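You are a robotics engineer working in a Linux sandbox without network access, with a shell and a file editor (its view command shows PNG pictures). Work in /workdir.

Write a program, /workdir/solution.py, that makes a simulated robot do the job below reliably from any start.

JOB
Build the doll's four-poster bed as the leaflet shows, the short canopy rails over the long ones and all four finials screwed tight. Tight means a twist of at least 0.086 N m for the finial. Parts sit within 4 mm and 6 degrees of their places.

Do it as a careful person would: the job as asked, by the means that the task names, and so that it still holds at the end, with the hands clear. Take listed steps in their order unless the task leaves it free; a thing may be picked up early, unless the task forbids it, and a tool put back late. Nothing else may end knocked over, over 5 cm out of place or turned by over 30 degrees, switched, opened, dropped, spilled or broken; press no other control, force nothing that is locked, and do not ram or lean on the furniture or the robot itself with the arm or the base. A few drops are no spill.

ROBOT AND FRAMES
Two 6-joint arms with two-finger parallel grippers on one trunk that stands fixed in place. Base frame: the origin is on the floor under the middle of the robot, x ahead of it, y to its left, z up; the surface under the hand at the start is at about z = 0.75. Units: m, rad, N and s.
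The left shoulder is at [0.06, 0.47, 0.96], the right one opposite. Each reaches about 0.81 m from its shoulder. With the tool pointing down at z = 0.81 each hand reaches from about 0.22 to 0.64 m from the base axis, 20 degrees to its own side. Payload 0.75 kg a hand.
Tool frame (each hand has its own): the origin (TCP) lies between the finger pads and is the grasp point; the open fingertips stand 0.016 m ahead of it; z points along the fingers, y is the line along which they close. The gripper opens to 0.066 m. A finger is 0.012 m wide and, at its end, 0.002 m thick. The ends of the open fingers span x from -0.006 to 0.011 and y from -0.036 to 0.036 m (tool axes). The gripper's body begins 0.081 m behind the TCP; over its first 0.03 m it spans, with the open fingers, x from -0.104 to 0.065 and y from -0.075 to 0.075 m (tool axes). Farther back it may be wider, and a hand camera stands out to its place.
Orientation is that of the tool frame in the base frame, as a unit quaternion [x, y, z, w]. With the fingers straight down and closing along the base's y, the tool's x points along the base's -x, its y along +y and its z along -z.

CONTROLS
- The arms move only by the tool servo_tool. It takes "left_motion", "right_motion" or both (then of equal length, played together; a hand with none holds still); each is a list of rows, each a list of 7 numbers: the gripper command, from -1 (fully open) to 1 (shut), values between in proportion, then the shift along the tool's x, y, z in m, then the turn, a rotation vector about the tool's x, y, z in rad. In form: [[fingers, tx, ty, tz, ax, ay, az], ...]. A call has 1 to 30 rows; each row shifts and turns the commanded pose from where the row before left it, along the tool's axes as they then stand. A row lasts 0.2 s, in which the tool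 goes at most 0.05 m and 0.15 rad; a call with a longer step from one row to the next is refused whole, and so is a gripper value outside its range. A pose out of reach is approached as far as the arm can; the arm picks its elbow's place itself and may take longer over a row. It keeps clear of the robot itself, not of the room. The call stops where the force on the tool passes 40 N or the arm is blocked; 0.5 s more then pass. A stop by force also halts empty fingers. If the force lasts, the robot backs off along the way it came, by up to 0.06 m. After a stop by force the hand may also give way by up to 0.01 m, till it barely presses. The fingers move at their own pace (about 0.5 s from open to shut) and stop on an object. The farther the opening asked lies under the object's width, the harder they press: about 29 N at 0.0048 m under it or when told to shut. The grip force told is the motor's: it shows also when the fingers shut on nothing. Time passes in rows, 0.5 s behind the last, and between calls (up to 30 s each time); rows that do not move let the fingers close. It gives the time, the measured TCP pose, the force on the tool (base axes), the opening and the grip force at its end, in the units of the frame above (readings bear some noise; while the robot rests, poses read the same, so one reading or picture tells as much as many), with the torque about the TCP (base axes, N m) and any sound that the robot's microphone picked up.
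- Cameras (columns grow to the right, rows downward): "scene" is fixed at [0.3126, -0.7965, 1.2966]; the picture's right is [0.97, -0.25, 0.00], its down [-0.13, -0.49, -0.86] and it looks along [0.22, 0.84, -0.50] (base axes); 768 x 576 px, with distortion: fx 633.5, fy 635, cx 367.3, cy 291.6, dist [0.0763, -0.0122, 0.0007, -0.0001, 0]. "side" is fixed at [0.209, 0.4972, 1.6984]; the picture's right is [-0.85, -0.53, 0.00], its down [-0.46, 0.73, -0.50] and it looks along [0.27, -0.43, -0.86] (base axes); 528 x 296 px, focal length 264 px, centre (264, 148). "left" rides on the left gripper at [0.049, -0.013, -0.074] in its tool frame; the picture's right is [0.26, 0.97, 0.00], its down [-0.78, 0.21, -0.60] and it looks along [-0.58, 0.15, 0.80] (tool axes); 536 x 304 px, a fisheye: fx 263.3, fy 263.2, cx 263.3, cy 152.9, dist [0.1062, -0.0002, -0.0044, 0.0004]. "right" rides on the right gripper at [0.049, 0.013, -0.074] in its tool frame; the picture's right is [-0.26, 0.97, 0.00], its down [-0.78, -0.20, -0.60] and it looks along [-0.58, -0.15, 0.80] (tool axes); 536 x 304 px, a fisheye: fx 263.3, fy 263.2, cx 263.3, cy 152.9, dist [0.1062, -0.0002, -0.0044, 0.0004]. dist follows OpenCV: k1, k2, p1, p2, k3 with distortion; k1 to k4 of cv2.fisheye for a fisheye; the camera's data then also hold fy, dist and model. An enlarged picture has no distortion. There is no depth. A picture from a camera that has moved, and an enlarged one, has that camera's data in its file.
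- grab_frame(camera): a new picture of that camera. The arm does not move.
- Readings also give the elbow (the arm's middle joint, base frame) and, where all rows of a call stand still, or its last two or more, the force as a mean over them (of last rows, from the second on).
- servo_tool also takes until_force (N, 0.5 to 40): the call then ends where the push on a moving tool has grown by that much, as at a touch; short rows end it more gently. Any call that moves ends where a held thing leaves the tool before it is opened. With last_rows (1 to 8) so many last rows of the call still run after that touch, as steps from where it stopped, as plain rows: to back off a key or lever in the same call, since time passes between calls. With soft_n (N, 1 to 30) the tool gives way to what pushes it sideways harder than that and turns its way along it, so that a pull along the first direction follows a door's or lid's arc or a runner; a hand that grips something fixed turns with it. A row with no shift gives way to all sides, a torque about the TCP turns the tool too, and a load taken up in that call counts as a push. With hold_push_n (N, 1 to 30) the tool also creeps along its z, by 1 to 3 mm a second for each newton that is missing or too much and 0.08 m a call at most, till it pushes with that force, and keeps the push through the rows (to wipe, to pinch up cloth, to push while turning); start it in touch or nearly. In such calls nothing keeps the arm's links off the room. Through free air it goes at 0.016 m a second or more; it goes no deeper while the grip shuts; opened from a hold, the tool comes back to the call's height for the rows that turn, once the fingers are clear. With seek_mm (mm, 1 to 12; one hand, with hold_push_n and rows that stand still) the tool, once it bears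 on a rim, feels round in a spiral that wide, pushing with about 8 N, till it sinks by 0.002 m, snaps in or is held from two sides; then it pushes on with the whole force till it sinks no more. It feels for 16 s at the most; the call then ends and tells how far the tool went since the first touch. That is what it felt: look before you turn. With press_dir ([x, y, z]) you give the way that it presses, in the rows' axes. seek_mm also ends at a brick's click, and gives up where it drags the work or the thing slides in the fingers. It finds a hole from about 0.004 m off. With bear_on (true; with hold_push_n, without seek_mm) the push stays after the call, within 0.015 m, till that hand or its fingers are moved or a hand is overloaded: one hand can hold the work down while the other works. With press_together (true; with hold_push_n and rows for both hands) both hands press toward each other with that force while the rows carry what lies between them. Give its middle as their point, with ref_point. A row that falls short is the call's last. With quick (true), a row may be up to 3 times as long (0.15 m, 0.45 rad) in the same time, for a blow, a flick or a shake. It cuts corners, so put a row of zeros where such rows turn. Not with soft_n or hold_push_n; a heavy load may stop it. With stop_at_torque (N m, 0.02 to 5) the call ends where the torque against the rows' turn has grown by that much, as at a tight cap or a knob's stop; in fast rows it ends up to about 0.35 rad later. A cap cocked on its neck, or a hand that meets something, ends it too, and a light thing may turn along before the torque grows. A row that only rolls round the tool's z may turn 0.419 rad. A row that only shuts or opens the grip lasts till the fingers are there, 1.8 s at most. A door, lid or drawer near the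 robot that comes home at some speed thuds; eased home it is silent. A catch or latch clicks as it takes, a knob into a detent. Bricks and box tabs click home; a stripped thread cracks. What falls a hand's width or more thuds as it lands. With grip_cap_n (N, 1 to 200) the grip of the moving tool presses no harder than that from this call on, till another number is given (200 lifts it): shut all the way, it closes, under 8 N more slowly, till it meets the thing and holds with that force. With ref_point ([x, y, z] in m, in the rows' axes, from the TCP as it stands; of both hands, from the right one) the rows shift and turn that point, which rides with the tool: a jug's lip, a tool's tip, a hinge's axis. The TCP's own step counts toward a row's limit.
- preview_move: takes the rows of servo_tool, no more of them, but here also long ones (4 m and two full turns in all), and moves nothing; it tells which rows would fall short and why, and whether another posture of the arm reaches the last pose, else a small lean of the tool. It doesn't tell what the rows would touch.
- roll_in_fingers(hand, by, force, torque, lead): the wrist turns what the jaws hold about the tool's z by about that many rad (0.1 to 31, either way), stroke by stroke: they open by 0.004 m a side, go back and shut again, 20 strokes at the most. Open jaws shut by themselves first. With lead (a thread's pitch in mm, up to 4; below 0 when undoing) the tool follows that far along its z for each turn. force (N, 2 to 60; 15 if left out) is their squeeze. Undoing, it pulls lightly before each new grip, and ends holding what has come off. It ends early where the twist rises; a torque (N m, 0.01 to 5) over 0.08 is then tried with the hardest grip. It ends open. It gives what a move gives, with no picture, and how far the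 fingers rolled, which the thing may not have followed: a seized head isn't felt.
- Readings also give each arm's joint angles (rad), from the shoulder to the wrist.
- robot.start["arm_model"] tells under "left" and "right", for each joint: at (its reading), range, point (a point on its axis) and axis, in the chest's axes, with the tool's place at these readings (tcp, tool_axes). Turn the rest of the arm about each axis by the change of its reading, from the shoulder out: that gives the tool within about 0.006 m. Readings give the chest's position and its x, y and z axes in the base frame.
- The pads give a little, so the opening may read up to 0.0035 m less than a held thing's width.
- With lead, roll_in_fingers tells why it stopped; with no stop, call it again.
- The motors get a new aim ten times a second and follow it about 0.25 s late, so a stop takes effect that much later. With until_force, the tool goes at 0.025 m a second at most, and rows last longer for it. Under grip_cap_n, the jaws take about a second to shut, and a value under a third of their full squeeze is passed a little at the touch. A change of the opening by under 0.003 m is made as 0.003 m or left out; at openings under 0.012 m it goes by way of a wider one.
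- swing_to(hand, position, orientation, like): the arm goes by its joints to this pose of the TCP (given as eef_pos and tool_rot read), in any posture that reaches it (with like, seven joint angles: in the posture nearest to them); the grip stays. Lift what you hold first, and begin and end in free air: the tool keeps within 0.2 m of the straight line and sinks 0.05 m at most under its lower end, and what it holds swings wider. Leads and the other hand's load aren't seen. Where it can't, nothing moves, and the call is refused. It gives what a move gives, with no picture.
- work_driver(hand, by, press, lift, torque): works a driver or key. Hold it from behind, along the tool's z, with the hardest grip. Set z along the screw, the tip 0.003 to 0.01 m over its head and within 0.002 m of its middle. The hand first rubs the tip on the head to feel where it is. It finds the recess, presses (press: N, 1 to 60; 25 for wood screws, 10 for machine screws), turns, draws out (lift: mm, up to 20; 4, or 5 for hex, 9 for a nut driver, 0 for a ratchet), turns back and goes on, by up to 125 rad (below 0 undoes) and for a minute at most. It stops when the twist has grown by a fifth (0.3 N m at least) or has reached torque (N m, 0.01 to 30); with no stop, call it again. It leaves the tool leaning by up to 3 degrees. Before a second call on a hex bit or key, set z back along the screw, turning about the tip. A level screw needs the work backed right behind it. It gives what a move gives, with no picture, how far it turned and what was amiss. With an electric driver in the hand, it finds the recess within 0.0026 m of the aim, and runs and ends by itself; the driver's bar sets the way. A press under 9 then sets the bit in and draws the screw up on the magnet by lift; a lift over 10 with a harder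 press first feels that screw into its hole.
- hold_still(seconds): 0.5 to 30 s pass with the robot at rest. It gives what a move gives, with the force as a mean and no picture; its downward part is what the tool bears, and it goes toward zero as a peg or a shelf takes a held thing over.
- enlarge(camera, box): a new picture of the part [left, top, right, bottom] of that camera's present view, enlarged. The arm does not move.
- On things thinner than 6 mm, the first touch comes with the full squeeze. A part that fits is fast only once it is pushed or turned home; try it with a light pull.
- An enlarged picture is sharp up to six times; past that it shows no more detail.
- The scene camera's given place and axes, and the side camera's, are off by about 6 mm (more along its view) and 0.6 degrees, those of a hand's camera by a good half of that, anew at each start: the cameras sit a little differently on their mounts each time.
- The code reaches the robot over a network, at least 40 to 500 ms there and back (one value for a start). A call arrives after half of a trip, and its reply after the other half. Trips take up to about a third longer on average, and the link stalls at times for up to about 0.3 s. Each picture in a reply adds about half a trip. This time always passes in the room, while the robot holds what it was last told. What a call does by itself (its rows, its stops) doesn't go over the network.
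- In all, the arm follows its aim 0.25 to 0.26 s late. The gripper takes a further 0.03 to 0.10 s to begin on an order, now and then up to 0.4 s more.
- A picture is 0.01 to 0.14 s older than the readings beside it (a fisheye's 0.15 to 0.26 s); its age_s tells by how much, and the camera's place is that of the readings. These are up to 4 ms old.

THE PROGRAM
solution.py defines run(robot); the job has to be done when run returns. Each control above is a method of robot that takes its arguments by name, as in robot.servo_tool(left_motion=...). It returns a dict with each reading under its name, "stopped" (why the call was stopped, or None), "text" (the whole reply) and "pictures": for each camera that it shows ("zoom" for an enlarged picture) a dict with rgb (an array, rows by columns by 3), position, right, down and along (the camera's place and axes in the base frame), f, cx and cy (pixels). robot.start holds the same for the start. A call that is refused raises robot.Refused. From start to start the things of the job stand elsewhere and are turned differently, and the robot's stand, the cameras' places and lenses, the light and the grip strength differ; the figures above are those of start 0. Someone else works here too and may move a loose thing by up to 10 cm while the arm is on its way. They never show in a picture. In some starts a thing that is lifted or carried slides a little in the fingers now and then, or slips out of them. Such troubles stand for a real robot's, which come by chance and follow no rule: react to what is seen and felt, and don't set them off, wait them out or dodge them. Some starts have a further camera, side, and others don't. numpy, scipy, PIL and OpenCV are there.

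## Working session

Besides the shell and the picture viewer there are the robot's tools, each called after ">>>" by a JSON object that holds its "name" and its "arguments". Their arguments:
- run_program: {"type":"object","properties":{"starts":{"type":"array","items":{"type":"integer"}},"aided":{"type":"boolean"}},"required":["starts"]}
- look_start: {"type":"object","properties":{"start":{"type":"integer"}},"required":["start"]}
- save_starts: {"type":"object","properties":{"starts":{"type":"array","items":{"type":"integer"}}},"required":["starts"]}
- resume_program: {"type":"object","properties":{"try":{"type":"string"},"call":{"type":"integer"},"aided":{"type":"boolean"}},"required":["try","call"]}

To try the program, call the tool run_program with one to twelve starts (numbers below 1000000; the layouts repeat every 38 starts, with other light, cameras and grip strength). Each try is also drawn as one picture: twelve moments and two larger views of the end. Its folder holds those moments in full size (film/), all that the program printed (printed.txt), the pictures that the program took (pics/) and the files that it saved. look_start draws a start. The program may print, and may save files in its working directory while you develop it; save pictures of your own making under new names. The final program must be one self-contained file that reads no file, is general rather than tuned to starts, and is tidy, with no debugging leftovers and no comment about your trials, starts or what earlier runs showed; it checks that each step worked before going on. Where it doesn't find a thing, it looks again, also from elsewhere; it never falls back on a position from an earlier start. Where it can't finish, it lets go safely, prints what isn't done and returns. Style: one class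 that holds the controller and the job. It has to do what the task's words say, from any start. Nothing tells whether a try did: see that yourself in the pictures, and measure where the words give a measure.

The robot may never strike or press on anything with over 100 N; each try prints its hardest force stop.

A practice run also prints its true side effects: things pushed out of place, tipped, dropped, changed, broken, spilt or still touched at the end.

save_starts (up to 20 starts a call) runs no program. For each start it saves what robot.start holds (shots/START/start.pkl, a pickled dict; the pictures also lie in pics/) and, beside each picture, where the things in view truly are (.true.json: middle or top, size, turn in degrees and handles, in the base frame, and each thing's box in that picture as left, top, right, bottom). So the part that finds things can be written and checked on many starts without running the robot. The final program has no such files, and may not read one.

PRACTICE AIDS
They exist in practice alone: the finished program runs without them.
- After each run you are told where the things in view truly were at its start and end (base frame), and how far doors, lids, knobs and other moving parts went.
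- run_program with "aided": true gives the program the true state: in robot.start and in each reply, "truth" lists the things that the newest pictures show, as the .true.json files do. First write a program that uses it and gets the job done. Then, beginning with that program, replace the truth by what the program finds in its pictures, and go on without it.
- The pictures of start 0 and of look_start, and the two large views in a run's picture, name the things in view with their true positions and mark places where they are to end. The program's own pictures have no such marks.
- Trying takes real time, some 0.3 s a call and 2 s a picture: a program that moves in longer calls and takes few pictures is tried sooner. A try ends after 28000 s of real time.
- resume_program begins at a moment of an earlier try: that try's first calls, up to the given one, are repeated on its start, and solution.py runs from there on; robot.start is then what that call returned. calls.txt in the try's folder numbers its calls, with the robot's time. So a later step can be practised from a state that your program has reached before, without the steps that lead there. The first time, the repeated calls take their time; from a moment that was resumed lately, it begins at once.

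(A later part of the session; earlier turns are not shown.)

```bash
cd /workdir && cat src/30_belief.py src/40_seeing.py
```

```text
class BedBuilder:
    """Controls both arms and builds the bed.

    All poses hang in one tree (arms, cameras, trays, parts) and share one covariance, so that each
    picture corrects the arms' own errors as well as the places of the things that it shows.
    """

    def __init__(self, robot):
        self.robot = robot
        self.random = np.random.default_rng(0)
        self.nodes, self.things, self.covariance = [], [], np.zeros((0, 0))
        self.arms = [self.add_arm('left', 1), self.add_arm('right', -1)]
        self.keep_outs = [self.add_node(None, pose(), 0, kind=ROBOT_STAND)]
        self.floor = TABLE + 0.22
        self.frame, self.trays = None, []
        self.read(robot.start)

    # ------------------------------------------------------------ what is believed

    def add_node(self, parent, place, doubt, **more):
        """A pose in its parent's axes; doubts are given in mm and mrad."""
        number = len(self.nodes)
        node = Record(number=number, parent=parent, place=place, screws=np.eye(6),
                      states=slice(6 * number, 6 * number + 6), **more)
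        self.covariance = block_diag(self.covariance, np.diag((np.ones(6) * doubt / 1000) ** 2))
        self.nodes.append(node)
        return node

    def add_arm(self, name, side):
        shoulder = SHOULDER * (1, side, 1)
        base = self.add_node(None, shift(*shoulder), (6, 6, 1.5, 7, 7, 1))
        joints = self.add_node(base, pose(), (18, 10, 8, 50, 30, 35))
        tool = self.add_node(joints, pose(), 0)
        camera = self.add_node(tool, CAMERA_MOUNTS[name], (3.5, 3, 5, 5, 5, 4))
        lens = {key: self.robot.start['pictures'][name][key] for key in ('f', 'cx', 'cy', 'dist')}
        lens['size'] = self.robot.start['pictures'][name]['rgb'].shape[1::-1]
        return Record(name=name, side=side, shoulder=shoulder, signs=np.array([-side, 1, 1, -side, 1, -side]),
                      base=base, joints=joints, tool=tool, camera=camera, lens=lens,
                      offsets=np.zeros(6), q=np.zeros(6), aim=None, opening=WIDEST, grip=WIDEST, load=None)

    def add_thing(self, sort, parent, place, doubt):
        self.things.append(self.add_node(parent, place, doubt, kind=sort))
        return self.things[-1]

    def other(self, arm):
        return self.arms[arm is self.arms[0]]

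    def where(self, node):
        return pose() if node is None else self.where(node.parent) @ node.place

    def family(self, thing):
        return [thing] + [other for other in self.things if other.parent is thing]

    def sensitivity(self, node):
        """How a node's pose in the base frame changes with all the states."""
        if node is None:
            return np.zeros((6, len(self.covariance)))
        rates = self.sensitivity(node.parent)
        rates[:, node.states] = adjoint(self.where(node)) @ node.screws
        return rates

    def relation(self, node, reference):
        """How a node's pose against another changes with all the states, in the node's own axes."""
        return adjoint(inv(self.where(node))) @ (self.sensitivity(node) - self.sensitivity(reference))

    def attach(self, node, parent):
        change = np.eye(len(self.covariance))
        change[node.states] = self.relation(node, parent)
        self.covariance = change @ self.covariance @ change.T
        node.place, node.parent = inv(self.where(parent)) @ self.where(node), parent

    def reframe(self, node, change):
        """Describes a symmetrical thing by other axes."""
        carry = adjoint(inv(change))
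        self.covariance[node.states] = carry @ self.covariance[node.states]
        self.covariance[:, node.states] = self.covariance[:, node.states] @ carry.T
        node.place = node.place @ change

    def looseness(self, node, doubt, about=None):
        """The covariance of a node that may have moved about a pose (else about its middle, in base axes)."""
        if about is None:
            about = shift(*apply(self.where(node), node.kind.model.middle))
        root = adjoint(inv(self.where(node)) @ about) * np.divide(doubt, 1000)
        return root @ root.T

    def loosen(self, node, doubt, about=None):
        self.covariance[node.states, node.states] += self.looseness(node, doubt, about)

    def reset(self, node, parent, place, doubt):
        node.parent, node.place = parent, place
        self.covariance[node.states] = self.covariance[:, node.states] = 0
        self.covariance[node.states, node.states] = np.diag((np.ones(6) * doubt / 1000) ** 2)

    def learn(self, rates, information, pull):
        """Takes in a measurement of one relation, given in information form."""
        shared = self.covariance @ rates.T
        gain = shared @ np.linalg.inv(np.eye(6) + information @ rates @ shared)
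        change = gain @ pull
        self.covariance -= gain @ information @ shared.T
        self.covariance = (self.covariance + self.covariance.T) / 2 + np.diag((0.06 * change) ** 2)
        for node in self.nodes:
            node.place = node.place @ nudge(change[node.states])
        for arm in self.arms:
            arm.offsets = arm.offsets + change[arm.joints.states]
            self.pose_joints(arm)

    def assume(self, node, reference, place, doubt, about=pose()):
        """Takes in that a node has a place against another, to within a doubt about a pose on the node."""
        information = np.diag((1000 / np.array(doubt)) ** 2)
        miss = twist(inv(self.where(node) @ about) @ self.where(reference) @ place @ about)
        self.learn(adjoint(inv(about)) @ self.relation(node, reference), information, information @ miss)

    def snapshot(self):
        return self.covariance.copy(), [node.place for node in self.nodes], [arm.offsets for arm in self.arms]

    def restore(self, snapshot):
        covariance, places, offsets = snapshot
        self.covariance = covariance.copy()
        for node, place in zip(self.nodes, places):
            node.place = place
        for arm, arm.offsets in zip(self.arms, offsets):
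            self.pose_joints(arm)

    @staticmethod
    def pose_joints(arm):
        arm.joints.place, arm.joints.screws = links(arm.q + arm.offsets)[-1], screws(arm.q + arm.offsets)

    def read(self, reply):
        """Takes in the readings of a reply; the tool's pose refines the coarser joint angles."""
        for arm in self.arms:
            q = np.delete(reply[f'{arm.name}_joint angles'], 2) * arm.signs
            tool = pose(Rotation.from_quat(reply[f'{arm.name}_tool_rot']).as_matrix(),
                        reply[f'{arm.name}_eef_pos'] - arm.shoulder)
            rates, miss = screws(q) / READING_NOISE[:, None], twist(inv(links(q)[-1]) @ tool) / READING_NOISE
            q += np.linalg.solve(rates.T @ rates + np.eye(6) / 0.0006 ** 2, rates.T @ miss)
            fresh = min(1, np.abs(q - arm.q).max() / 0.1)
            if fresh > 0.02:
                kept = np.sqrt(1 - fresh)
                self.covariance[arm.tool.states] *= kept
                self.covariance[:, arm.tool.states] *= kept
                self.covariance[arm.tool.states, arm.tool.states] += fresh * np.diag(np.repeat([0.2e-3, 1.3e-3], 3) ** 2)
                arm.tool.place = nudge(kept * twist(arm.tool.place))
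            arm.q, arm.opening = q, reply[f'{arm.name}_opening']
            if arm.aim is None:
                arm.aim = q + RESTING_LEAD
            self.pose_joints(arm)
        return reply

    # ------------------------------------------------------------ seeing

    def photograph(self, arm, points):
        """An enlarged picture from a hand's camera that takes in some points."""
        local = apply(inv(self.where(arm.camera)), points)
        rays = np.clip(local[:, :2] / np.maximum(local[:, 2:], 0.02), (-1.1, -1.3), (1.1, 0.8))
        middle = np.clip((rays.min(0) + rays.max(0)) / 2, (-0.7, -0.58), (0.7, 0.58))
        half = max(1.15 * np.abs(rays - middle).max(), 0.06 / max(np.median(local[:, 2]), 0.06), 0.18)
        ends = np.clip(fisheye(arm.lens, middle + [(-half, 0), (half, 0)]), 3, np.subtract(arm.lens['size'], 3))
        box = [int(v) for v in np.r_[ends.min(0) - 2, ends.max(0) + 3]]
        return self.develop(arm, self.robot.enlarge(camera=arm.name, box=box)['pictures']['zoom'])

    def develop(self, arm, picture):
        axes = Rotation.from_matrix(np.transpose([picture[key] for key in ('right', 'down', 'along')])).as_matrix()
        mount = inv(links(arm.q)[-1]) @ pose(axes, picture['position'] - arm.shoulder)
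        image = cv2.GaussianBlur(picture['rgb'].astype(np.float32), (0, 0), 0.7)
        view = Record(arm=arm, lens=inv(CAMERA_MOUNTS[arm.name]) @ mount, f=picture['f'], image=image,
                      centre=np.array([picture['cx'], picture['cy']]) - 0.5, size=np.array(image.shape[1::-1]),
                      tones=cv2.transform(np.log(image + 12), TONE_AXES), slopes={})
        balls = np.vstack([self.balls(each, each.q, each.opening) for each in self.arms])
        view.arm_depth = ball_depths(view, moved(inv(self.eye(view)), balls))
        return view

    def eye(self, view):
        return self.where(view.arm.camera) @ view.lens

    def cast(self, origin, rays, things):
        """How far along each ray a thing is first hit, its material and its number."""
        depth, material, owner = np.full(len(rays), np.inf), np.zeros(len(rays), int), np.full(len(rays), -1)
        for thing in things:
            back = inv(self.where(thing))
            hit, stuff = trace(thing.kind.model, apply(back, origin), rays @ back[:3, :3].T)
            nearer = hit < depth
            depth[nearer], material[nearer], owner[nearer] = hit[nearer], stuff[nearer], thing.number
        return depth, material, owner

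    def marks(self, view, group, spacing, alone=False):
        """Where the edges of some things should show, and how they flow as the first of them moves."""
        eye, root, found = self.eye(view), self.where(group[0]), []
        for thing in group:
            T = inv(eye) @ self.where(thing)
            points, tangents, lines = outline(thing.kind.model, inv(T)[:3, 3])
            found.append((apply(T, points), tangents @ T[:3, :3].T, lines + 1000 * thing.number))
        point, tangent, line = map(np.concatenate, zip(*found))
        pixel = project(view, point)
        marks = Record(point=point, pixel=pixel, line=line, tangent=unit(project(view, point + 1e-4 * tangent) - pixel))
        keep = np.zeros(len(line), bool)
        cell = np.clip(pixel // spacing, -400, 400).astype(int)
        keep[np.unique(line * 10 ** 6 + cell @ (1000, 1), return_index=True)[1]] = True
        if not alone:
            at = np.clip(pixel, 0, view.size - 4).astype(int) // 4
            keep &= (point[:, 2] > 0.02) & ((pixel > 4) & (pixel < view.size - 5)).all(1)
            keep &= view.arm_depth[at[:, 1], at[:, 0]] > np.linalg.norm(point, axis=1)
        marks = subset(marks, keep)
        marks.normal, depth = marks.tangent[:, ::-1] * (-1, 1), marks.point[:, 2]
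        marks.scale = view.f / depth
        aside = marks.normal * (1.5 + 0.4 * MM * marks.scale)[:, None]
        rays = sight_rays(view, np.r_[marks.pixel, marks.pixel - aside, marks.pixel + aside]) @ eye[:3, :3].T
        hit, material, owner = (a.reshape(3, -1) for a in self.cast(eye[:3, 3], rays, group if alone else self.things))
        own = owner == marks.line // 1000
        marks.contrast, marks.outward = TONES[material[2]] - TONES[material[1]], own[1] * 1.0 - own[2]
        T = inv(eye) @ root
        shifts = np.dstack([np.tile(np.eye(2), (len(depth), 1, 1)), -marks.point[:, :2] / depth[:, None]])
        shifts = shifts * marks.scale[:, None, None] @ T[:3, :3]
        marks.flow = np.dstack([shifts, np.cross(apply(inv(T), marks.point)[:, None], shifts)])
        return subset(marks, (hit[0] > depth - 2 * MM) & (own | (hit > depth - 4 * MM)).all(0))

    def match(self, view, thing, doubt, whole=False):
        """Fits a thing's shape to a picture, within a doubt; nothing is believed yet."""
        home, fit = thing.place, None
        marks = self.marks(view, self.family(thing), 9)
        if len(marks.pixel) >= 8:
            step = coarse_step(view, thinned(marks, 160), doubt, self.random)
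            if np.abs(marks.flow @ step).mean() > 8:
                thing.place = home @ nudge(step)
                marks = self.marks(view, self.family(thing), 9)
                if len(marks.pixel) >= 8:
                    step = twist(nudge(step) @ nudge(coarse_step(view, thinned(marks, 160), doubt / 9, self.random)))
            for slack in (2.5, 1.5):
                thing.place = home @ nudge(step)
                marks = self.marks(view, self.family(thing) if whole else [thing], 5)
                fit = fine_step(view, marks, doubt, step, slack) if len(marks.pixel) >= 12 else None
                step = fit.step if fit else step
        thing.place = home
        return fit

    def observe(self, view, thing):
        """Corrects the beliefs by how a thing shows in a picture, if it fits well enough; gives the fit."""
        rates = self.relation(thing, view.arm.camera)
        fit = self.match(view, thing, rates @ self.covariance @ rates.T)
        if fit and fit.quality > CREDIBLE:
            self.learn(rates, fit.information, fit.pull)
        return fit

    def agreement(self, views, thing):
        """How well some pictures bear out a thing's believed pose, from 0 to 1; None where it is out of sight."""
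        doubt = self.looseness(thing, (0.1, 0.1, 0.1, 1, 1, 1))
        fits = [fine_step(view, marks, doubt, np.zeros(6), 1)
                for view in views if len((marks := self.marks(view, [thing], 5)).pixel) >= 12]
        return np.average([fit.quality for fit in fits], weights=[len(fit.matched) for fit in fits]) if fits else None

    def track(self, views, thing, stray):
        """Fits a thing in pictures of one moment; stray is how far it may have got unnoticed. Gives the agreement."""
        before, outcomes = self.snapshot(), []
        for share, first in [(0, 0)] + list(itertools.product((0.06, 1), range(len(views)))):
            self.restore(before)
            self.covariance[thing.states, thing.states] += share * stray
            fits = [fit for view in views[first:] + views[:first] if (fit := self.observe(view, thing))]
            quality, surprise = self.agreement(views, thing), max([fit.surprise for fit in fits], default=0)
            if quality is None and not share:
                return None
            merit = (quality or 0) - 0.05 * np.sqrt(share) - 0.002 * surprise ** 2
            outcomes.append((merit, quality or 0, self.snapshot()))
            if merit > 0.76 + 0.04 * bool(share) and surprise < 3.3:
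                break
        merit, quality, after = max(outcomes, key=lambda outcome: outcome[0])
        if merit < SURE:
            merit, quality, after = outcomes[0]
        self.restore(after if quality > CREDIBLE else before)
        return quality

    def corners(self, thing):
        return apply(self.where(thing), list(itertools.product(*thing.kind.model.bounds.T)))

    def ground(self, points, things):
        """The height of the table, or of the things on it, under some points."""
        above = np.r_[points[:, :2].mean(0), TABLE + 20]
        depth = self.cast(above, np.c_[points[:, :2], np.full(len(points), TABLE)] - above, things)[0]
        return TABLE + 20 * (1 - np.minimum(depth, 1))

    def candidates(self, view, thing, middle, extent, count):
        """The poses at rest, within an area of the table, where a picture looks most like a thing."""
        sort, group, eye, home = thing.kind, self.family(thing), self.eye(view), (thing.parent, thing.place)
        radius = np.linalg.norm(np.ptp(sort.model.bounds, axis=0)) / 2
        scale = view.f / np.linalg.norm(eye[:3, 3] - (*middle, TABLE))
        level = int(np.clip(np.round(np.log2(scale * np.clip(radius / 30, 2.5 * MM, 6 * MM))), 0, 4))
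        pitch = 1.4 * 2 ** level / scale
        spots = np.mgrid[-extent[0]:extent[0]:pitch, -extent[1]:extent[1]:pitch].reshape(2, -1).T + middle
        supports = [other for other in self.things if other not in group and len(sort.grips) and not self.holder(other)]
        spots = np.c_[spots, self.ground(spots, supports)]
        seen = project(view, apply(inv(eye), spots))
        spots, found = spots[((seen > 0) & (seen < view.size)).all(1)], []
        if not len(spots):
            return []
        centre = spots.mean(0)
        moves = ((spots - centre) @ eye[:3, :3]).astype(np.float32)
        for rest in sort.rests:
            full = 2 * np.pi / (len(sort.alike) if rest[2, 2] > 0.99 else 1)
            for yaw in np.arange(0, full, min(0.5, 2.5 * pitch / radius)):
                thing.parent, thing.place = None, shift(*centre) @ turn(EZ, yaw) @ rest
                marks = thinned(self.marks(view, group, 4, alone=True), int(np.clip(radius / MM, 30, 90)))
                score = evidence(view, marks, project(view, marks.point.astype(np.float32) + moves[:, None]), level)
                for _ in range(count):
                    k = score.argmax()
                    found.append((score[k], shift(*spots[k]) @ turn(EZ, yaw) @ rest))
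                    score[np.linalg.norm(spots - spots[k], axis=1) < 0.018] = -1
        thing.parent, thing.place = home
        best = []
        for _, place in sorted(found, key=lambda entry: -entry[0]):
            if len(best) < count and all(np.abs(apply(place - T, sort.model.corners)).max() > 0.007 + 0.15 * radius for T in best):
                best.append(place)
        return best

    def glints(self, view):
        """Places on the table where a picture shows brass of a finial's size that belongs to no known thing."""
        tone, eye = cv2.GaussianBlur(view.tones[..., 1], (0, 0), 1.2), self.eye(view)
        brass = (tone > np.median(tone[::4, ::4][view.arm_depth > 1]) + 0.2).astype(np.uint8)
        for patch in cv2.findContours(brass, cv2.RETR_EXTERNAL, cv2.CHAIN_APPROX_SIMPLE)[0]:
            cv2.fillConvexPoly(brass, cv2.convexHull(patch), 1)
        thickness = cv2.distanceTransform(brass, cv2.DIST_L2, 5)
        known = [apply(self.where(thing), thing.kind.model.bounds[1] * EZ - 0.012 * EZ)
                 for thing in self.things if thing.kind is POST or thing.kind is FINIAL]
        spots = []
        for _ in range(20):
            _, radius, _, pixel = cv2.minMaxLoc(thickness)
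            cv2.circle(thickness, pixel, int(1.7 * radius), 0, -1)
            ray = unit(eye[:3, :3] @ sight_rays(view, np.array([pixel]))[0])
            away = (TABLE + 0.016 - eye[2, 3]) / min(ray[2], -0.01)
            if (away < 0.75 and 0.0045 < radius * away * (ray @ eye[:3, 2]) / view.f < 0.02
                    and self.cast(eye[:3, 3], ray[None], self.keep_outs)[0] > away
                    and np.linalg.norm(np.cross(known + spots - eye[:3, 3], ray), axis=1).min() > 0.015):
                spots.append(eye[:3, 3] + away * ray)
        return spots

    def holder(self, thing):
        return next((arm for arm in self.arms if arm.load is thing), None)

    def viewpoints(self, arm, target, distances, rises, clear=0.025):
        """Joint angles, in free air, from which the hand's camera sees a point over its fingertips."""
        count = 2500
        aims = (shift(*target) @ turn(EZ, self.random.uniform(-np.pi, np.pi, count))
                @ turn(EY, np.pi / 2 + np.radians(self.random.uniform(*rises, count)))
                @ turn(EZ, self.random.uniform(-np.pi, np.pi, count)))
        aims[:, :3, 3] -= aims[:, :3, 2] * self.random.uniform(*distances, (count, 1))
        q = self.reach(arm, aims @ turn(EX, -0.42) @ inv(arm.camera.place))
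        chosen = np.flatnonzero(self.within_range(q) & (q[:, 4] > 0.35))[:250]
        chosen = chosen[self.clearance(arm, q[chosen], WIDEST) > clear]
        return q[chosen], aims[chosen, :3, 3]
```

```bash
cd /workdir && cat src/50_moving.py src/60_survey.py src/70_planning.py
```

```text
    # ------------------------------------------------------------ moving

    def reach(self, arm, tools):
        """The joint readings at which the tool truly has some poses."""
        return joint_angles(inv(self.where(arm.base)) @ tools @ inv(arm.tool.place)) - arm.offsets

    @staticmethod
    def within_range(q):
        folded = q[..., 2] + 0.5 * q[..., 4] * np.cos(q[..., 3]) > 3.05
        return ((q > JOINT_RANGE[0]) & (q < JOINT_RANGE[1])).all(-1) & ~folded

    def tool_at(self, arm, q):
        return self.where(arm.base) @ links(q + arm.offsets)[-1] @ arm.tool.place

    def balls(self, arm, q, opening):
        """Balls that fill an arm and its hand at some joint angles."""
        base, poses = self.where(arm.base), links(q + arm.offsets)
        return np.concatenate([moved(base @ poses[-1], hand_balls(arm.side, opening))]
                              + [moved(base @ poses[k], balls) for k, balls in ARM_BALLS.items()], -2)

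    def room(self, balls, skip=()):
        """The least gap between each set of balls and the table with all that is on it."""
        points, radii = balls.reshape(-1, 4)[:, :3], 1.1 * balls.reshape(-1, 4)[:, 3]
        gaps, reach = np.minimum(points[:, 2] - self.floor - radii, 0.03), radii + 0.03
        low, high = (points.T - reach).copy(), (points.T + reach).copy()
        for thing in self.things + self.keep_outs:
            if thing not in skip:
                corners = self.corners(thing)
                near = np.flatnonzero(((low < corners.max(0)[:, None]) & (high > corners.min(0)[:, None])).all(0))
                away = distance(thing.kind.model, apply(inv(self.where(thing)), points[near]), reach[near])
                gaps[near] = np.minimum(gaps[near], away - radii[near])
        return gaps.reshape(balls.shape[:-1]).min(-1)

    def clearance(self, arm, q, opening):
        """The least gap round an arm and its load, the other arm included, at many joint angles."""
        other, balls = self.other(arm), self.balls(arm, q, opening)
        if arm.load:
            balls = np.concatenate([balls, moved(self.tool_at(arm, q) @ arm.load.place, arm.load.kind.model.balls)], -2)
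        return np.minimum(self.room(balls, [arm.load]), gap_between(balls, self.balls(other, other.q, other.opening)))

    def command(self, arm, aims, grip=None, **options):
        """Sends an arm's command through some joint angles, in rows that are short enough."""
        arm.grip, path = arm.grip if grip is None else grip, [arm.aim]
        for aim in aims:
            step = screws(aim) @ (aim - path[-1])
            pieces = int(max(np.linalg.norm(step[:3]) / 0.046, np.linalg.norm(step[3:]) / 0.138)) + 1
            path.extend(np.linspace(path[-1], aim, pieces + 1)[1:])
        tools = links(np.array(path))[-1]
        rows = [[float(1 - 2 * arm.grip / WIDEST), *twist(step).tolist()] for step in inv(tools[:-1]) @ tools[1:]]
        for first in range(0, len(rows), 30):
            reply = self.read(self.robot.servo_tool(**{f'{arm.name}_motion': rows[first:first + 30]}, **options))
            if reply['stopped'] or 'out of reach' in reply['text']:
                arm.aim = arm.q + RESTING_LEAD
                raise RuntimeError(f'the {arm.name} arm fell short: {reply["stopped"] or "out of reach"}')
        arm.aim = path[-1]
        return reply

    def drive(self, arm, path, grip=None, free=True, wait=0, rest=1, **options):
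        """Takes the joints through a path, with the command leading them by their load and friction."""
        lead, anchor, aims = np.clip(arm.aim - arm.q, *dead_band(arm.q)), arm.q, [arm.aim] * wait
        for q in path:
            moves = np.abs(q - anchor) > (0.0004, 0.0008, 0.0008, 0.002, 0.002, 0.002)
            lead = np.where(moves, np.where(q < anchor, *dead_band(q)), lead)
            anchor = np.where(moves, q, anchor)
            aims.append(anchor + lead)
        reply = self.command(arm, aims + aims[-1:] * rest, grip, **options)
        if free:
            arm.aim = arm.aim + 0.3 * (arm.q - anchor)
        return reply

    def ease(self, arm):
        """Takes the push off whatever an arm bears on."""
        self.command(arm, [arm.q + dead_band(arm.q).mean(0)])

    def glide(self, arm, tool, pace=0.012, **options):
        """Moves the tool straight to a pose."""
        start = self.where(arm.tool)
        step = twist(inv(start) @ tool)
        count = int(max(np.linalg.norm(step[:3]), 0.2 * np.linalg.norm(step[3:])) / pace) + 1
        tools = np.array([start @ nudge(step * part) for part in np.linspace(0, 1, count + 1)[1:]])
        return self.drive(arm, self.reach(arm, tools), **options)

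    @staticmethod
    def between(stops, pace):
        """Joint angles along straight legs through some stops."""
        path = [stops[0]]
        for a, b in zip(stops, stops[1:]):
            steps = np.array([screws(q) @ (b - a) for q in np.linspace(a, b, 4)])
            length = max(np.linalg.norm(steps[:, :3], axis=1).max(), 0.33 * np.linalg.norm(steps[:, 3:], axis=1).max(),
                         0.15 * np.abs(b - a).max())
            path.extend(np.linspace(a, b, int(length / pace) + 2)[1:])

    def route(self, arm, goal, opening):
        """Stops on a clear way to some joint angles, or None."""
        ends = np.array([arm.q, goal])
        end_gaps, tools = self.clearance(arm, ends, opening), self.tool_at(arm, ends)

        def is_clear(stops, pace):
            path = self.between(stops, pace)
            gone = np.arange(len(path)) * pace
            wanted = np.minimum(0.022, np.minimum(end_gaps[0] + 0.15 * gone, end_gaps[1] + 0.15 * gone[::-1]) - 0.003)
            return (self.clearance(arm, path, opening) > wanted).all()

        def raised(k, size):
            back = unit((arm.shoulder - tools[k, :3, 3]) * (1, 1, 0))
            move = self.random.uniform(0, 1, 3) @ [EZ, 0.7 * back, -0.5 * tools[k, :3, 2]] + self.random.normal(0, 0.2, 3)
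            return np.clip(self.reach(arm, shift(*move * size) @ tools[k]), *JOINT_RANGE)

        for attempt in range(150):
            size = min(0.08 + 0.006 * attempt, 0.35)
            vias = [raised(k, size) for k in (0, 1) if attempt and self.random.random() < 0.75]
            if attempt > 30 and len(vias) == 2:
                middle = np.mean(vias, 0) + self.random.normal((0, -0.3, 0, 0, 0, 0), (0.2, 0.3, 0.3, 0.5, 0.5, 0.5))
                vias.insert(1, np.clip(middle, *JOINT_RANGE))
            if is_clear([arm.q, *vias, goal], 0.06) and is_clear([arm.q, *vias, goal], 0.012):
                return [arm.q, *vias, goal]
        return None

    def travel(self, arm, goal, grip=None):
        """Takes an arm through free air to some joint angles; the other arm makes way if it must."""
        opening, other = max(arm.opening, grip or 0), self.other(arm)
        blocked = gap_between(self.balls(arm, goal, opening), self.balls(other, other.q, other.opening)) < 0.02
        stops = None if blocked and not other.load else self.route(arm, goal, opening)
        if stops is None:
            way_out = self.route(other, self.resting(other), other.opening)
            if way_out:
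                self.follow(other, way_out)
            stops = self.route(arm, goal, opening)
        if stops is None:
            raise RuntimeError(f'the {arm.name} arm finds no clear way')
        self.follow(arm, stops, grip)

    def follow(self, arm, stops, grip=None):
        path = self.between(stops, 0.01)
        slow = np.flatnonzero(self.clearance(arm, path, arm.opening) < 0.028)
        rows = np.unique(np.r_[np.arange(0, len(path), 4), slow - slow % 2, len(path) - 2, len(path) - 1])
        self.drive(arm, path[rows[1:]], grip)

    @staticmethod
    def resting(arm):
        return np.array([-0.2 * arm.side, -0.5, 1.6, 0, 1.3, 0])

    # ------------------------------------------------------------ finding the kit

    def look_from(self, arm, points, distances, rises, unlike=()):
        """Takes a hand where it sees some points well, and gives its picture."""
        q, eyes = self.viewpoints(arm, (points.min(0) + points.max(0)) / 2, distances, rises)
        if not len(q):
            return None
        other = self.other(arm)
        in_the_way = self.balls(other, other.q, other.opening)
        sights = np.pad(np.linspace(eyes, points.mean(0), 12, axis=1), ((0, 0), (0, 0), (0, 1)))
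        cost = 0.15 * np.abs(q - arm.q).max(1) - 10 * np.minimum(gap_between(sights, in_the_way), 0.1)
        if len(unlike):
            cost -= np.linalg.norm((q[:, None] - unlike) * (2, 1, 1, 1, 1, 0.6), axis=2).min(1)
        self.travel(arm, q[cost.argmin()], WIDEST)
        return self.photograph(arm, points)

    def find(self, arm, thing, middle, extent):
        """Looks for a thing in an area of the table, from several sides if need be."""
        area = np.array([(*(middle + np.multiply(extent, (x, y))), TABLE) for x in (-1, 1) for y in (-1, 1)])
        margin = 0.3 * np.ptp(thing.kind.model.bounds, axis=0).max()
        area[:, :2] += np.sign(area[:, :2] - middle) * margin
        tried = []
        for _ in range(4):
            view = self.look_from(arm, area, np.array([0.36, 0.48]) * min(1, 0.4 + 5 * max(extent)), (50, 75), tried)
            tried.append(arm.q)
            fits = []
            for place in self.candidates(view, thing, middle, extent, 5) if view else ():
                self.put(thing, place)
                rates = self.relation(thing, arm.camera)
                fit = self.match(view, thing, self.narrowed(view, thing, rates @ self.covariance @ rates.T), True)
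                if fit and fit.quality > 0.45:
                    fits.append((fit.quality, place, fit))
            if fits:
                _, place, fit = max(fits, key=lambda entry: entry[0])
                self.put(thing, place)
                self.learn(self.relation(thing, arm.camera), fit.information, fit.pull)
                self.loosen(thing, (1, 1, 0, 0, 0, 5))
                return True
            self.lose(thing)
        return False

    def lose(self, thing):
        """Takes a thing out of what is believed to be on the table."""
        self.reset(thing, None, pose(), 0)

    def is_lost(self, thing):
        return self.where(thing)[2, 3] < TABLE / 2

    def find_finials(self, arm, middle):
        """Looks round a place on the table for the finials whose places are not known."""
        area, tried = np.array([(*middle + (x, y), TABLE) for x in (-0.2, 0.2) for y in (-0.2, 0.2)]), []
        for _ in range(5):
            lost = [thing for thing in self.things if thing.kind is FINIAL and self.is_lost(thing)]
            view = lost and self.look_from(arm, area, (0.32, 0.46), (55, 85), tried)
            tried.append(arm.q)
            for spot in self.glints(view) if view else ():
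                if lost and self.find(self.arms[int(spot[1] < 0)], lost[-1], spot[:2], (0.012, 0.012)):
                    lost.pop()

    def put(self, thing, place):
        """Believes a thing to rest at about a place."""
        self.reset(thing, None, place, 0)
        self.loosen(thing, (60, 60, 5, 60, 60, 150) if len(thing.kind.grips) else (60, 60, 0.1, 0.3, 0.3, 150))

    def narrowed(self, view, thing, doubt):
        """The doubt about a thing that is known to show within some pixels of where it is believed to."""
        flow = self.marks(view, self.family(thing), 12, alone=True).flow.reshape(-1, 6)
        return np.linalg.inv(np.linalg.inv(doubt) + flow.T @ flow / len(flow) / 6 ** 2)

    def survey(self):
        """Finds the frame and the trays, and gauges each arm's errors on them."""
        left, right = self.arms
        for arm in self.arms:
            self.travel(arm, self.resting(arm))
        self.frame = self.add_thing(FRAME, None, pose(), 0)
        if not any(self.find(arm, self.frame, np.array([0.52, 0]), (0.15, 0.22)) for arm in self.arms):
            raise RuntimeError('the bed frame is not to be seen')
        if self.frame.place[0, 1] < 0:
            self.reframe(self.frame, turn(EZ, np.pi))
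        for arm in self.arms:
            self.gauge(arm, [self.frame], 4)
            self.travel(arm, self.resting(arm))
        middle = self.where(self.frame)[:2, 3]
        self.keep_outs.append(self.add_node(None, shift(*middle, TABLE) @ turn(EZ, -np.pi / 2), 0, kind=LEAFLET))
        trays = self.trays
        for sort, arm, beside in zip(TRAYS, (left, left, right), ((-0.18, 0), (-0.05, 0.3), (-0.05, -0.3))):
            trays.append(self.add_thing(sort, None, pose(), 0))
            for part, place in sort.contents:
                self.add_thing(part, trays[-1], place, (1, 1, 0.5, 10, 10, 10))
            if not self.find(arm, trays[-1], middle + beside, (0.14, 0.14)):
                raise RuntimeError(f'the {sort.name} is not to be seen')
        self.floor = TABLE
        for arm, tray in zip(self.arms, trays[1:]):
            self.gauge(arm, [tray], 3)
            self.gauge(arm, [self.frame, trays[0]], 3)
            self.travel(arm, self.resting(arm))

    def gauge(self, arm, things, count):
        """Looks at some things from very different postures."""
        postures = [arm.q]
        for _ in range(count):
            points = np.vstack([self.corners(member) for thing in things for member in self.family(thing)])
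            view = self.look_from(arm, points, (0.26, 0.42), (35, 80), postures)
            postures.append(arm.q)
            for thing in self.things if view else ():
                self.observe(view, thing)

    # ------------------------------------------------------------ choosing grips

    def awkwardness(self, q):
        """The cost of a posture: stretched, with a straight wrist or near a joint's end."""
        cost = (4 * np.maximum(0, 0.7 - q[..., 2]) + 4 * np.maximum(0, 0.5 - q[..., 4])
                + 8 * np.maximum(0, q - JOINT_RANGE[1] + 0.15).sum(-1) + 8 * np.maximum(0, JOINT_RANGE[0] + 0.15 - q).sum(-1)
                + 0.06 * (q[..., 3] ** 2 + q[..., 5] ** 2))
        return np.where(self.within_range(q), cost, np.inf)

    def grip_costs(self, arm, part, tools, widths, margin=0.001):
        """What it costs to take a part up, or set it down, with each of many poses of the tool."""
        q = self.reach(arm, np.array([tools, tools @ BACK, shift(0, 0, part.kind.entry + HOVER) @ tools]))
        cost = self.awkwardness(q).max(0) + np.where(np.ptp(q, axis=0).max(-1) < 0.8, 0, np.inf)
        cost[tools[..., 2, 3] - 0.1 * tools[..., 2, 2] < TABLE + 0.04] = np.inf
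        usable = np.isfinite(cost)
        if usable.any():
            _, first, same = np.unique(q[0][usable].round(3), axis=0, return_index=True, return_inverse=True)
            opening = np.broadcast_to(widths, cost.shape)[usable][first] + PLAY
            gap = self.room(self.balls(arm, q[:2, usable][:, first], opening), [part]).min(0)[same.ravel()]
            cost[usable] += np.where(gap > margin, np.maximum(0, 0.006 - gap) / 0.002, np.inf)
        return cost

    def meeting(self, part, giver, given, taken):
        """The cheapest way to hand a part over in the air: its cost, both grips' numbers and the part's pose."""
        taker = self.other(giver)
        costs = given.costs[:, None] + taken.costs
        costs[np.linalg.norm(given.grips[:, None, :3, 3] - taken.grips[:, :3, 3], axis=2) < 0.024] = np.inf
        pairs = []
        for a, b in zip(*np.unravel_index(np.argsort(costs, None)[:min(np.isfinite(costs).sum(), 6000)], costs.shape)):
            gap = gap_between(moved(given.grips[a], hand_balls(giver.side, given.widths[a] + PLAY)),
                              moved(taken.grips[b], hand_balls(taker.side, taken.widths[b] + 2 * PLAY)))
            if gap > 0.006:
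                pairs.append((a, b, costs[a, b] + max(0, 0.014 - gap) / 0.005))
                if len(pairs) == 60:
                    break
        if not pairs:
            return None
        a, b, costs = map(np.array, zip(*pairs))
        places = np.tile(pose(), (700, 1, 1))
        places[:, :3, :3] = Rotation.random(len(places), self.random).as_matrix()
        places[:, :3, 3] = self.random.uniform((0.3, -0.08, 0.95), (0.52, 0.08, 1.18), (len(places), 3))
        places = places @ shift(*-part.kind.model.middle)
        sides = ((giver, places[:, None] @ given.grips[a]), (taker, places[:, None] @ taken.grips[b]))
        costs = costs + sum(self.awkwardness(self.reach(arm, tools)) for arm, tools in sides)
        for i, k in zip(*np.unravel_index(np.argsort(costs, None)[:min(np.isfinite(costs).sum(), 200)], costs.shape)):
            q = np.array([self.reach(arm, tools[i, k] @ np.array([pose(), BACK, BACK @ BACK])) for arm, tools in sides])
            first, second = self.balls(giver, q[0], 0.03), self.balls(taker, q[1], 0.03)
            everything = np.r_[np.vstack(first), np.vstack(second), moved(places[i], part.kind.model.balls)]
            if (self.within_range(q).all() and np.ptp(q, axis=1).max() < 0.8 and self.room(everything, [part]) > 0.028
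                    and min(gap_between(first[1:], second[0]).min(), gap_between(second[1:], first[0]).min()) > 0.01):
                return Record(cost=costs[i, k] + 3, given=a[k], taken=b[k], place=places[i], taker=taker)
        return None

    def relay(self, part, giver, given, wanted):
        """The cheapest way to set a part down on a tray, from where a hand can take it with a wanted grip."""
        sort, count = part.kind, 400
        spots = np.vstack([apply(self.where(tray), self.random.uniform(*tray.kind.model.bounds, (120, 3)))
                           for tray in self.trays])
        patch = (spots[:, None] + 0.011 * np.mgrid[-2:3, -2:3, 0:1].reshape(3, -1).T).reshape(-1, 3)
        heights = self.ground(patch, [thing for thing in self.things if thing is not part]).reshape(len(spots), -1)
        spots[:, 2] = heights.max(1)
        spots = spots[(np.ptp(heights, axis=1) < MM) & (spots[:, 2] > TABLE + 4 * MM)]
        places = (turn(EZ, self.random.uniform(0, 2 * np.pi, count)) @ self.random.choice(sort.rests, count))
        places[:, :3, 3] += self.random.choice(spots, count)
        onward = np.full(count, np.inf)
        for arm, taken in zip(self.arms, wanted):
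            k = np.flatnonzero(np.isfinite(taken.costs))
            i, k = np.nonzero((np.abs(taken.grips[k, 1, 1]) > 0.99) & np.ones((count, 1), bool)), k
            i, k = i[0], k[i[1]]
            np.minimum.at(onward, i, taken.costs[k] + self.grip_costs(arm, part, places[i] @ taken.grips[k],
                                                                      taken.widths[k], 0.0015))
        places, onward = places[np.argsort(onward)[:60]], np.sort(onward)[:60]
        a = np.argsort(given.costs)[:8]
        places = places[:, None] @ sort.alike
        tools = places[:, :, None] @ given.grips[a]
        level = np.abs(tools[..., 2, 1]) < 0.15
        costs = np.full(level.shape, np.inf)
        costs[level] = self.grip_costs(giver, part, tools[level], given.widths[0], 0)
        costs += onward[:, None, None] + given.costs[a]
        i, j, k = np.unravel_index(costs.argmin(), costs.shape)
        return Record(cost=costs[i, j, k] + 5, given=a[k], place=places[i, j], taker=None)

    @staticmethod
    def sweeps(costs):
        """For costs in anticlockwise order round a circle, how many in a row are finite from each on, going clockwise."""
        return np.cumprod([np.isfinite(np.roll(costs, k, 0)) for k in range(len(costs))], 0).sum(0)

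    def seat_costs(self, arm, part, seats, grips, widths, margin):
        """What it costs to put a part into each of some seats with each grip; a finial needs room to be turned."""
        costs = self.grip_costs(arm, part, (self.where(self.frame) @ seats)[:, None] @ grips, widths, margin)
        if part.kind is FINIAL:
            sweep = self.sweeps(costs)
            costs = np.where(sweep > 3, costs + 30 / (sweep + 1), np.inf)
        return costs

    def wanted_grips(self, part, seats):
        """For each arm, what it costs to put a part into one of some seats with each grip."""
        sort = part.kind
        return [Record(grips=sort.grips, widths=sort.widths,
                       costs=sort.costs + self.seat_costs(arm, part, seats, sort.grips, sort.widths, 0.002).min(0))
                for arm in self.arms]

    def plan(self, part, wanted):
        """The cheapest way to get a part into a wanted grip: which arm takes it how, and how it is passed on."""
        sort, holder, plans = part.kind, self.holder(part), []
        for arm, own, others in zip(self.arms, wanted, wanted[::-1]):
            if holder is arm:
                given = Record(grips=inv(part.place)[None], widths=np.array([arm.opening + 2 * MM]), costs=np.zeros(1))
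            elif holder is None:
                costs = self.grip_costs(arm, part, self.where(part) @ sort.grips, sort.widths)
                given = Record(grips=sort.grips, widths=sort.widths, costs=costs + 0.4 * sort.costs)
                plans.append(Record(cost=(costs + own.costs).min(), given=(costs + own.costs).argmin(), arm=arm))
            else:
                continue
            if given.costs.min() + min(own.costs.min(), others.costs.min()) + 3 < min([p.cost for p in plans] + [np.inf]):
                way = self.relay(part, arm, given, wanted) if sort is FINIAL else self.meeting(part, arm, given, others)
                plans += [Record(arm=arm, **vars(way))] if way else []
        return min(plans, key=lambda plan: plan.cost, default=Record(cost=np.inf))
```

```bash
cd /workdir && cat src/75_handling.py src/76_fitting.py src/77_screwing.py src/80_job.py src/90_run.py
```

```text
    # ------------------------------------------------------------ handling parts

    def stray(self, thing):
        """How far a thing may have got unnoticed: in the fingers, in its seat or on the table."""
        arm = self.holder(thing)
        if arm:
            return self.looseness(thing, (5, 0.7, 5, 40, 150, 40), self.where(arm.tool))
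        if thing.parent is self.frame:
            sways = thing.place[2, 3] > STUD[2]
            return self.looseness(thing, (6, 6, 0.7, 15, 7, 30) if sways else (0.5, 0.5, 0.5, 40, 40, 20), self.where(thing))
        return self.looseness(thing, (8, 8, 1, 25, 25, 120) if len(thing.kind.grips) else (8, 8, 0, 0, 0, 50))

    def close_up(self, arm, point, radius=0.05):
        return self.photograph(arm, point + radius * np.r_[np.eye(3), -np.eye(3)])

    def inspect(self, arms, points, things, radius=0.05):
        """Takes pictures round some points and fits some things in them; gives how well the last one fits."""
        views = []
        for arm, point in itertools.product(arms, np.reshape(points, (-1, 3))):
            x, y, z = apply(inv(self.where(arm.camera)), point)
            if abs(x) < z and -1.2 * z < y < 0.6 * z:
                views.append(self.close_up(arm, point, radius))
        return [self.track(views, thing, self.stray(thing)) for thing in things][-1]

    def set_fingers(self, arm, opening):
        self.command(arm, [arm.aim] * 2, opening)

    def clasp(self, arm, part, width):
        """Shuts the fingers on a part, which comes to lie squarely between them."""
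        self.set_fingers(arm, 0)
        if not -0.005 < arm.opening - width < 0.004:
            self.set_fingers(arm, width + PLAY)
            self.glide(arm, self.where(arm.tool) @ BACK)
            raise RuntimeError(f'the fingers did not get hold of the {part.kind.name}')

    def take_over(self, arm, part, grip):
        self.attach(part, arm.tool)
        arm.load = part
        self.loosen(part, (1, 1, 1, 30, 30, 30), self.where(arm.tool))
        self.assume(part, arm.tool, inv(grip), (99, 0.4, 99, 25, 999, 25), grip)

    def let_go(self, arm, parent):
        self.ease(arm)
        part, arm.load = arm.load, None
        self.attach(part, parent)
        self.set_fingers(arm, arm.opening + PLAY + 2 * MM)
        self.glide(arm, self.where(arm.tool) @ BACK)
        self.loosen(part, (1, 1, 1, 15, 15, 15))

    def close_in(self, arm, part, grip, width):
        """Brings the open fingers round a part from just behind it."""
        self.glide(arm, self.where(part) @ grip @ shift(0, 0, -0.03), grip=width + PLAY, rest=0)
        for _ in range(3):
            self.glide(arm, self.where(part) @ grip, pace=0.008)
            if np.linalg.norm((inv(self.where(arm.tool)) @ self.where(part) @ grip)[:3, 3]) < 1.5 * MM:
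                break
        self.clasp(arm, part, width)

    def pick(self, arm, part, number):
        grip, width, expected = part.kind.grips[number], part.kind.widths[number], self.where(part)
        start = self.reach(arm, expected @ grip @ BACK)
        self.travel(arm, start, WIDEST if self.clearance(arm, start, WIDEST) > 0.006 else width + PLAY)
        self.loosen(part, (1, 1, 0.3, 3, 3, 10))
        quality = self.inspect([arm], (expected @ grip)[:3, 3], [part])
        if quality is not None and quality < CREDIBLE:
            raise RuntimeError(f'the {part.kind.name} is not where it was')
        self.close_in(arm, part, grip, width)
        self.take_over(arm, part, grip)
        self.glide(arm, shift(0, 0, part.kind.entry + HOVER + 0.008) @ self.where(arm.tool), pace=0.006)
        self.inspect([arm], self.where(arm.tool)[:3, 3], [part])

    def hand_over(self, giver, taker, part, number, place):
        grip, width = part.kind.grips[number], part.kind.widths[number]
        self.travel(giver, self.reach(giver, place @ inv(part.place)))
        start = self.reach(taker, self.where(part) @ grip @ BACK)
        self.travel(taker, start, WIDEST if self.clearance(taker, start, WIDEST) > 0.008 else width + 2 * PLAY)
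        self.inspect([taker], (self.where(part) @ grip)[:3, 3], [part])
        self.close_in(taker, part, grip, width)
        self.let_go(giver, None)
        self.take_over(taker, part, grip)
        self.inspect([giver, taker], apply(self.where(part), part.kind.model.middle), [part], 0.07)
        self.glide(giver, self.where(giver.tool) @ BACK, pace=0.025, rest=0)

    def set_down(self, arm, part, place):
        self.travel(arm, self.reach(arm, shift(0, 0, HOVER + 0.005) @ place @ inv(part.place)))
        self.glide(arm, shift(0, 0, -MM) @ place @ inv(part.place), pace=0.004, free=False)
        self.let_go(arm, None)

    def fetch(self, parts, seats):
        """Gets one of some parts into a hand so that it can go into a seat; gives the arm and that seat."""
        wanted = self.wanted_grips(parts[0], seats)
        for _ in range(6):
            arm = next(filter(None, map(self.holder, parts)), None)
            if arm:
                parts = [arm.load]
                costs = self.seat_costs(arm, arm.load, seats, inv(arm.load.place), arm.opening, -MM)
                if np.isfinite(costs.min()):
                    return arm, seats[costs.argmin()]
            plan, part = min(((self.plan(part, wanted), part) for part in parts), key=lambda entry: entry[0].cost)
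            if not np.isfinite(plan.cost):
                break
            if arm is None:
                self.pick(plan.arm, part, plan.given)
            elif plan.taker:
                self.hand_over(arm, plan.taker, part, plan.taken, plan.place)
            else:
                self.set_down(arm, part, plan.place)
        raise RuntimeError(f'no grip brings the {parts[0].kind.name} to its place')

    # ------------------------------------------------------------ fitting parts

    def supports(self, sort, seat):
        """What takes each end of a part in a seat: the frame, or the post that stands there."""
        posts = [thing for thing in self.family(self.frame) if thing.kind is POST and seat[2, 3] > STUD[2]]
        return [min(posts, key=lambda post: np.linalg.norm(post.place[:2, 3] - end[:2]), default=self.frame)
                for end in apply(seat, sort.ends)]

    def lean(self, sort, seat):
        """How far the studs for a part's ends stand to the side of their places."""
        return np.array([(apply(support.place, STUD) - end) * (1, 1, 0) * (support.kind is POST)
                         for support, end in zip(self.supports(sort, seat), apply(seat, sort.ends))])

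    def offset(self, part, seat):
        """Where a part's ends are against what takes them, in the frame's axes."""
        ends = apply(inv(self.where(self.frame)) @ self.where(part), part.kind.ends)
        return ends - apply(seat, part.kind.ends) - self.lean(part.kind, seat)

    def over(self, part, seat, height, aside=0):
        """The pose of the tool that holds a part at a height over its seat, its ends so far aside."""
        moves, levers = self.lean(part.kind, seat) + aside, part.kind.ends @ seat[:3, :3].T
        yaw = np.cross(levers, moves)[:, 2].sum() / ((levers ** 2).sum() + 1e-9)
        return self.where(self.frame) @ shift(*moves.mean(0) + height * EZ) @ seat @ turn(EZ, yaw) @ inv(part.place)

    def doubt_of_ends(self, part, seat):
        rates = [self.where(part)[:3, :3] @ adjoint(shift(*-end))[:3] @ self.relation(part, support)
                 for end, support in zip(part.kind.ends, self.supports(part.kind, seat))]
        return np.mean([r @ self.covariance @ r.T for r in rates], 0)

    def watch(self, arm, points, doubt):
        """Takes a hand where its camera best clears up a doubt (3 by 3) about the level position of some points."""
        q, eyes = self.viewpoints(arm, points.mean(0), (0.16, 0.4), (12, 65))
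        other = self.other(arm)
        in_the_way, cost = self.balls(other, other.q, other.opening), 0.03 * np.abs(q - arm.q).max(1)
        screens = [thing for thing in self.things + self.keep_outs if thing is not other.load]
        for point in points:
            sight, away = unit(eyes - point), np.linalg.norm(eyes - point, axis=1)
            line = np.pad(np.linspace(point, eyes, 25, axis=1), ((0, 0), (0, 0), (0, 1)))[:, 3:]
            hidden = (gap_between(line, in_the_way) < 0.008) | (self.cast(point, eyes - point, screens)[0] < 1)
            hidden |= gap_between(moved(inv(self.tool_at(arm, q)), line), hand_balls(arm.side, WIDEST)[:2 * len(FINGER)]) < 0.006
            gained = (np.eye(3) - sight[:, :, None] * sight[:, None]) / (0.6 * MM * away[:, None, None]) ** 2
            left = np.linalg.inv(np.linalg.inv(doubt) + gained)
            cost += np.sqrt(left[:, 0, 0] + left[:, 1, 1]) / MM + hidden
        if len(q):
            self.travel(arm, q[cost.argmin()], WIDEST)

    def sight(self, arms, part):
        """Looks at a part's ends and at the bed round them; gives how well the part fits."""
        ends = apply(self.where(part), part.kind.ends)
        near = [thing for thing in self.family(self.frame)[1:]
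                if thing is not part and distance(thing.kind.model, apply(inv(self.where(thing)), ends)).min() < 0.03]
        return self.inspect(arms, ends, [self.frame, *near, part])

    def jostled(self, part, seat):
        """Allows for what a touch between a part and its seat may have moved."""
        self.loosen(self.frame, (0.2, 0.2, 0, 0, 0, 1))
        for thing in [part] + [support for support in self.supports(part.kind, seat) if support.kind is POST]:
            self.covariance[thing.states, thing.states] += 0.001 * self.stray(thing)

    def line_up(self, arm, seat, wanted):
        """Gauges a held part against its seat, from further sides till it is as sure as wanted; gives its offset."""
        part = arm.load
        for look in range(3):
            if (self.sight([self.other(arm), arm], part) or 1) < CREDIBLE:
                raise RuntimeError(f'the {part.kind.name} does not show in the fingers')
            doubt = self.doubt_of_ends(part, seat)
            if look == 2 or np.trace(doubt) < wanted ** 2:
                return self.offset(part, seat)
            ends = apply(self.where(part), part.kind.ends)
            ends[:, 2] = (self.where(self.frame) @ seat)[2, 3] + part.kind.entry + 0.006
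            self.watch(self.other(arm), ends, doubt)

    def lower(self, arm, seat, height, aside=0):
        """Lowers a held part toward a height over its seat; gives where its ends have got to."""
        self.glide(arm, self.over(arm.load, seat, height, aside), pace=0.002, free=False)
        self.jostled(arm.load, seat)
        return self.line_up(arm, seat, 0.9 * MM)

    def insert(self, arm, seat):
        """Lowers a held part into its seat; where it lands on the rim, it is lifted and lowered again."""
        part, entry, drift = arm.load, arm.load.kind.entry, 0
        self.travel(arm, self.reach(arm, self.over(part, seat, entry + HOVER)))
        self.jostled(part, seat)
        for attempt in range(20):
            if attempt % 5 == 0:
                self.line_up(arm, seat, 0.4 * MM / (1 + attempt))
            self.glide(arm, self.over(part, seat, entry + 0.005), pace=0.003)
            offset = self.lower(arm, seat, entry - 0.005, -drift)
            for height in (-0.003, -0.006, -0.01) if offset[:, 2].max() < entry - 0.0016 else ():
                if self.lower(arm, seat, height)[:, 2].max() < 0.0012:
                    return
            drift = 0.8 * drift + 0.35 * np.clip(offset, -0.004, 0.004) * (1, 1, 0)
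            self.glide(arm, self.over(part, seat, entry + 0.012), pace=0.004)
        raise RuntimeError(f'the {part.kind.name} does not go into its place')

    # ------------------------------------------------------------ screwing finials

    def widest_stroke(self, finial):
        """The arm that can best turn a finial, and the poses of its tool, from the finial, through one stroke."""
        turns, chosen, strokes = spins(48), np.abs(FINIAL.grips[:, 1, 1]) > 0.99, []
        seats = self.where(self.frame) @ shift(*finial.place[:2, 3], CANOPY) @ turns
        for arm in self.arms:
            sweeps = self.sweeps(self.grip_costs(arm, finial, seats[:, None] @ FINIAL.grips[chosen], FINIAL.widths[0]))
            costs = FINIAL.costs[chosen] + 100 / (sweeps + 0.1)
            first, k = np.unravel_index(costs.argmin(), costs.shape)
            strokes.append((costs.min(), arm, turns[first - np.arange(sweeps[first, k])] @ FINIAL.grips[chosen][k]))
        _, arm, stroke = min(strokes, key=lambda entry: entry[0])
        if len(stroke) < 4:
            raise RuntimeError('no hand has room to turn the finial')
        return arm, stroke

    def tighten(self, finial):
        arm, stroke = self.widest_stroke(finial)
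        opening, advance = FINIAL.widths[0] + PLAY, PITCH * (len(stroke) - 2) / 48

        def tools():
            return self.where(self.frame) @ shift(*finial.place[:3, 3]) @ stroke

        self.travel(self.other(arm), self.resting(self.other(arm)))
        self.travel(arm, self.reach(arm, tools()[0] @ BACK), opening)
        self.sight([arm], finial)
        self.glide(arm, tools()[0], pace=0.008)
        self.say('stroke', arm.name, len(stroke), np.degrees(np.arccos(-stroke[0][2, 2])), self.reach(arm, tools())[[0, -1]].ravel() * 100)
        caps = [4] * int(0.0068 / advance) + [4, 4, 6, 6, 8, 8, 10, 10, 13, 13, 16, 16, 20, 20, 25, 200]
        for k, cap in enumerate(caps):
            if k == len(caps) - 16: stroke = stroke[:12]
            r = self.drive(arm, self.reach(arm, tools()), 0, free=False, wait=1, rest=2, grip_cap_n=cap)
            t = 'cap %d tz %.3f open %.1f gf %.1f' % (cap, np.array(r[arm.name + '_ft_torque']) @ links(arm.q)[-1][:3, 2], arm.opening * 1e3, r[arm.name + '_grip_force'])
            miss = (self.where(arm.tool) - tools()[-1])[:3, 3] * 1e3
            self.drive(arm, self.reach(arm, tools())[::-1], opening, wait=1, grip_cap_n=200)
            finial.place = shift(0, 0, max(-advance, CANOPY - finial.place[2, 3])) @ finial.place
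            self.loosen(finial, (1, 1, 0.3 * advance / MM, 5, 5, 0))
            self.sight([arm], finial)
            T = self.robot.truth
            self.say(t, miss, (finial.place[:3, 3]) * 1e3, [(t['centre'], t['yaw']) for t in T if t['name'] in ('finial', 'doll bed frame')])
        self.glide(arm, self.where(arm.tool) @ BACK)

    # ------------------------------------------------------------ the job

    def install(self, sort, seat):
        parts = [thing for thing in self.things if thing.kind is sort and thing.parent is not self.frame]
        arm, seat = self.fetch(parts, seat @ sort.alike)
        part = arm.load
        self.insert(arm, seat)
        self.let_go(arm, self.frame)
        self.sight(self.arms, part)
        if sort is FINIAL:
            self.tighten(part)

    def build(self):
        self.survey()
        for sort, seat in STEPS:
            self.install(sort, seat)


def run(robot):
    BedBuilder(robot).build()
```

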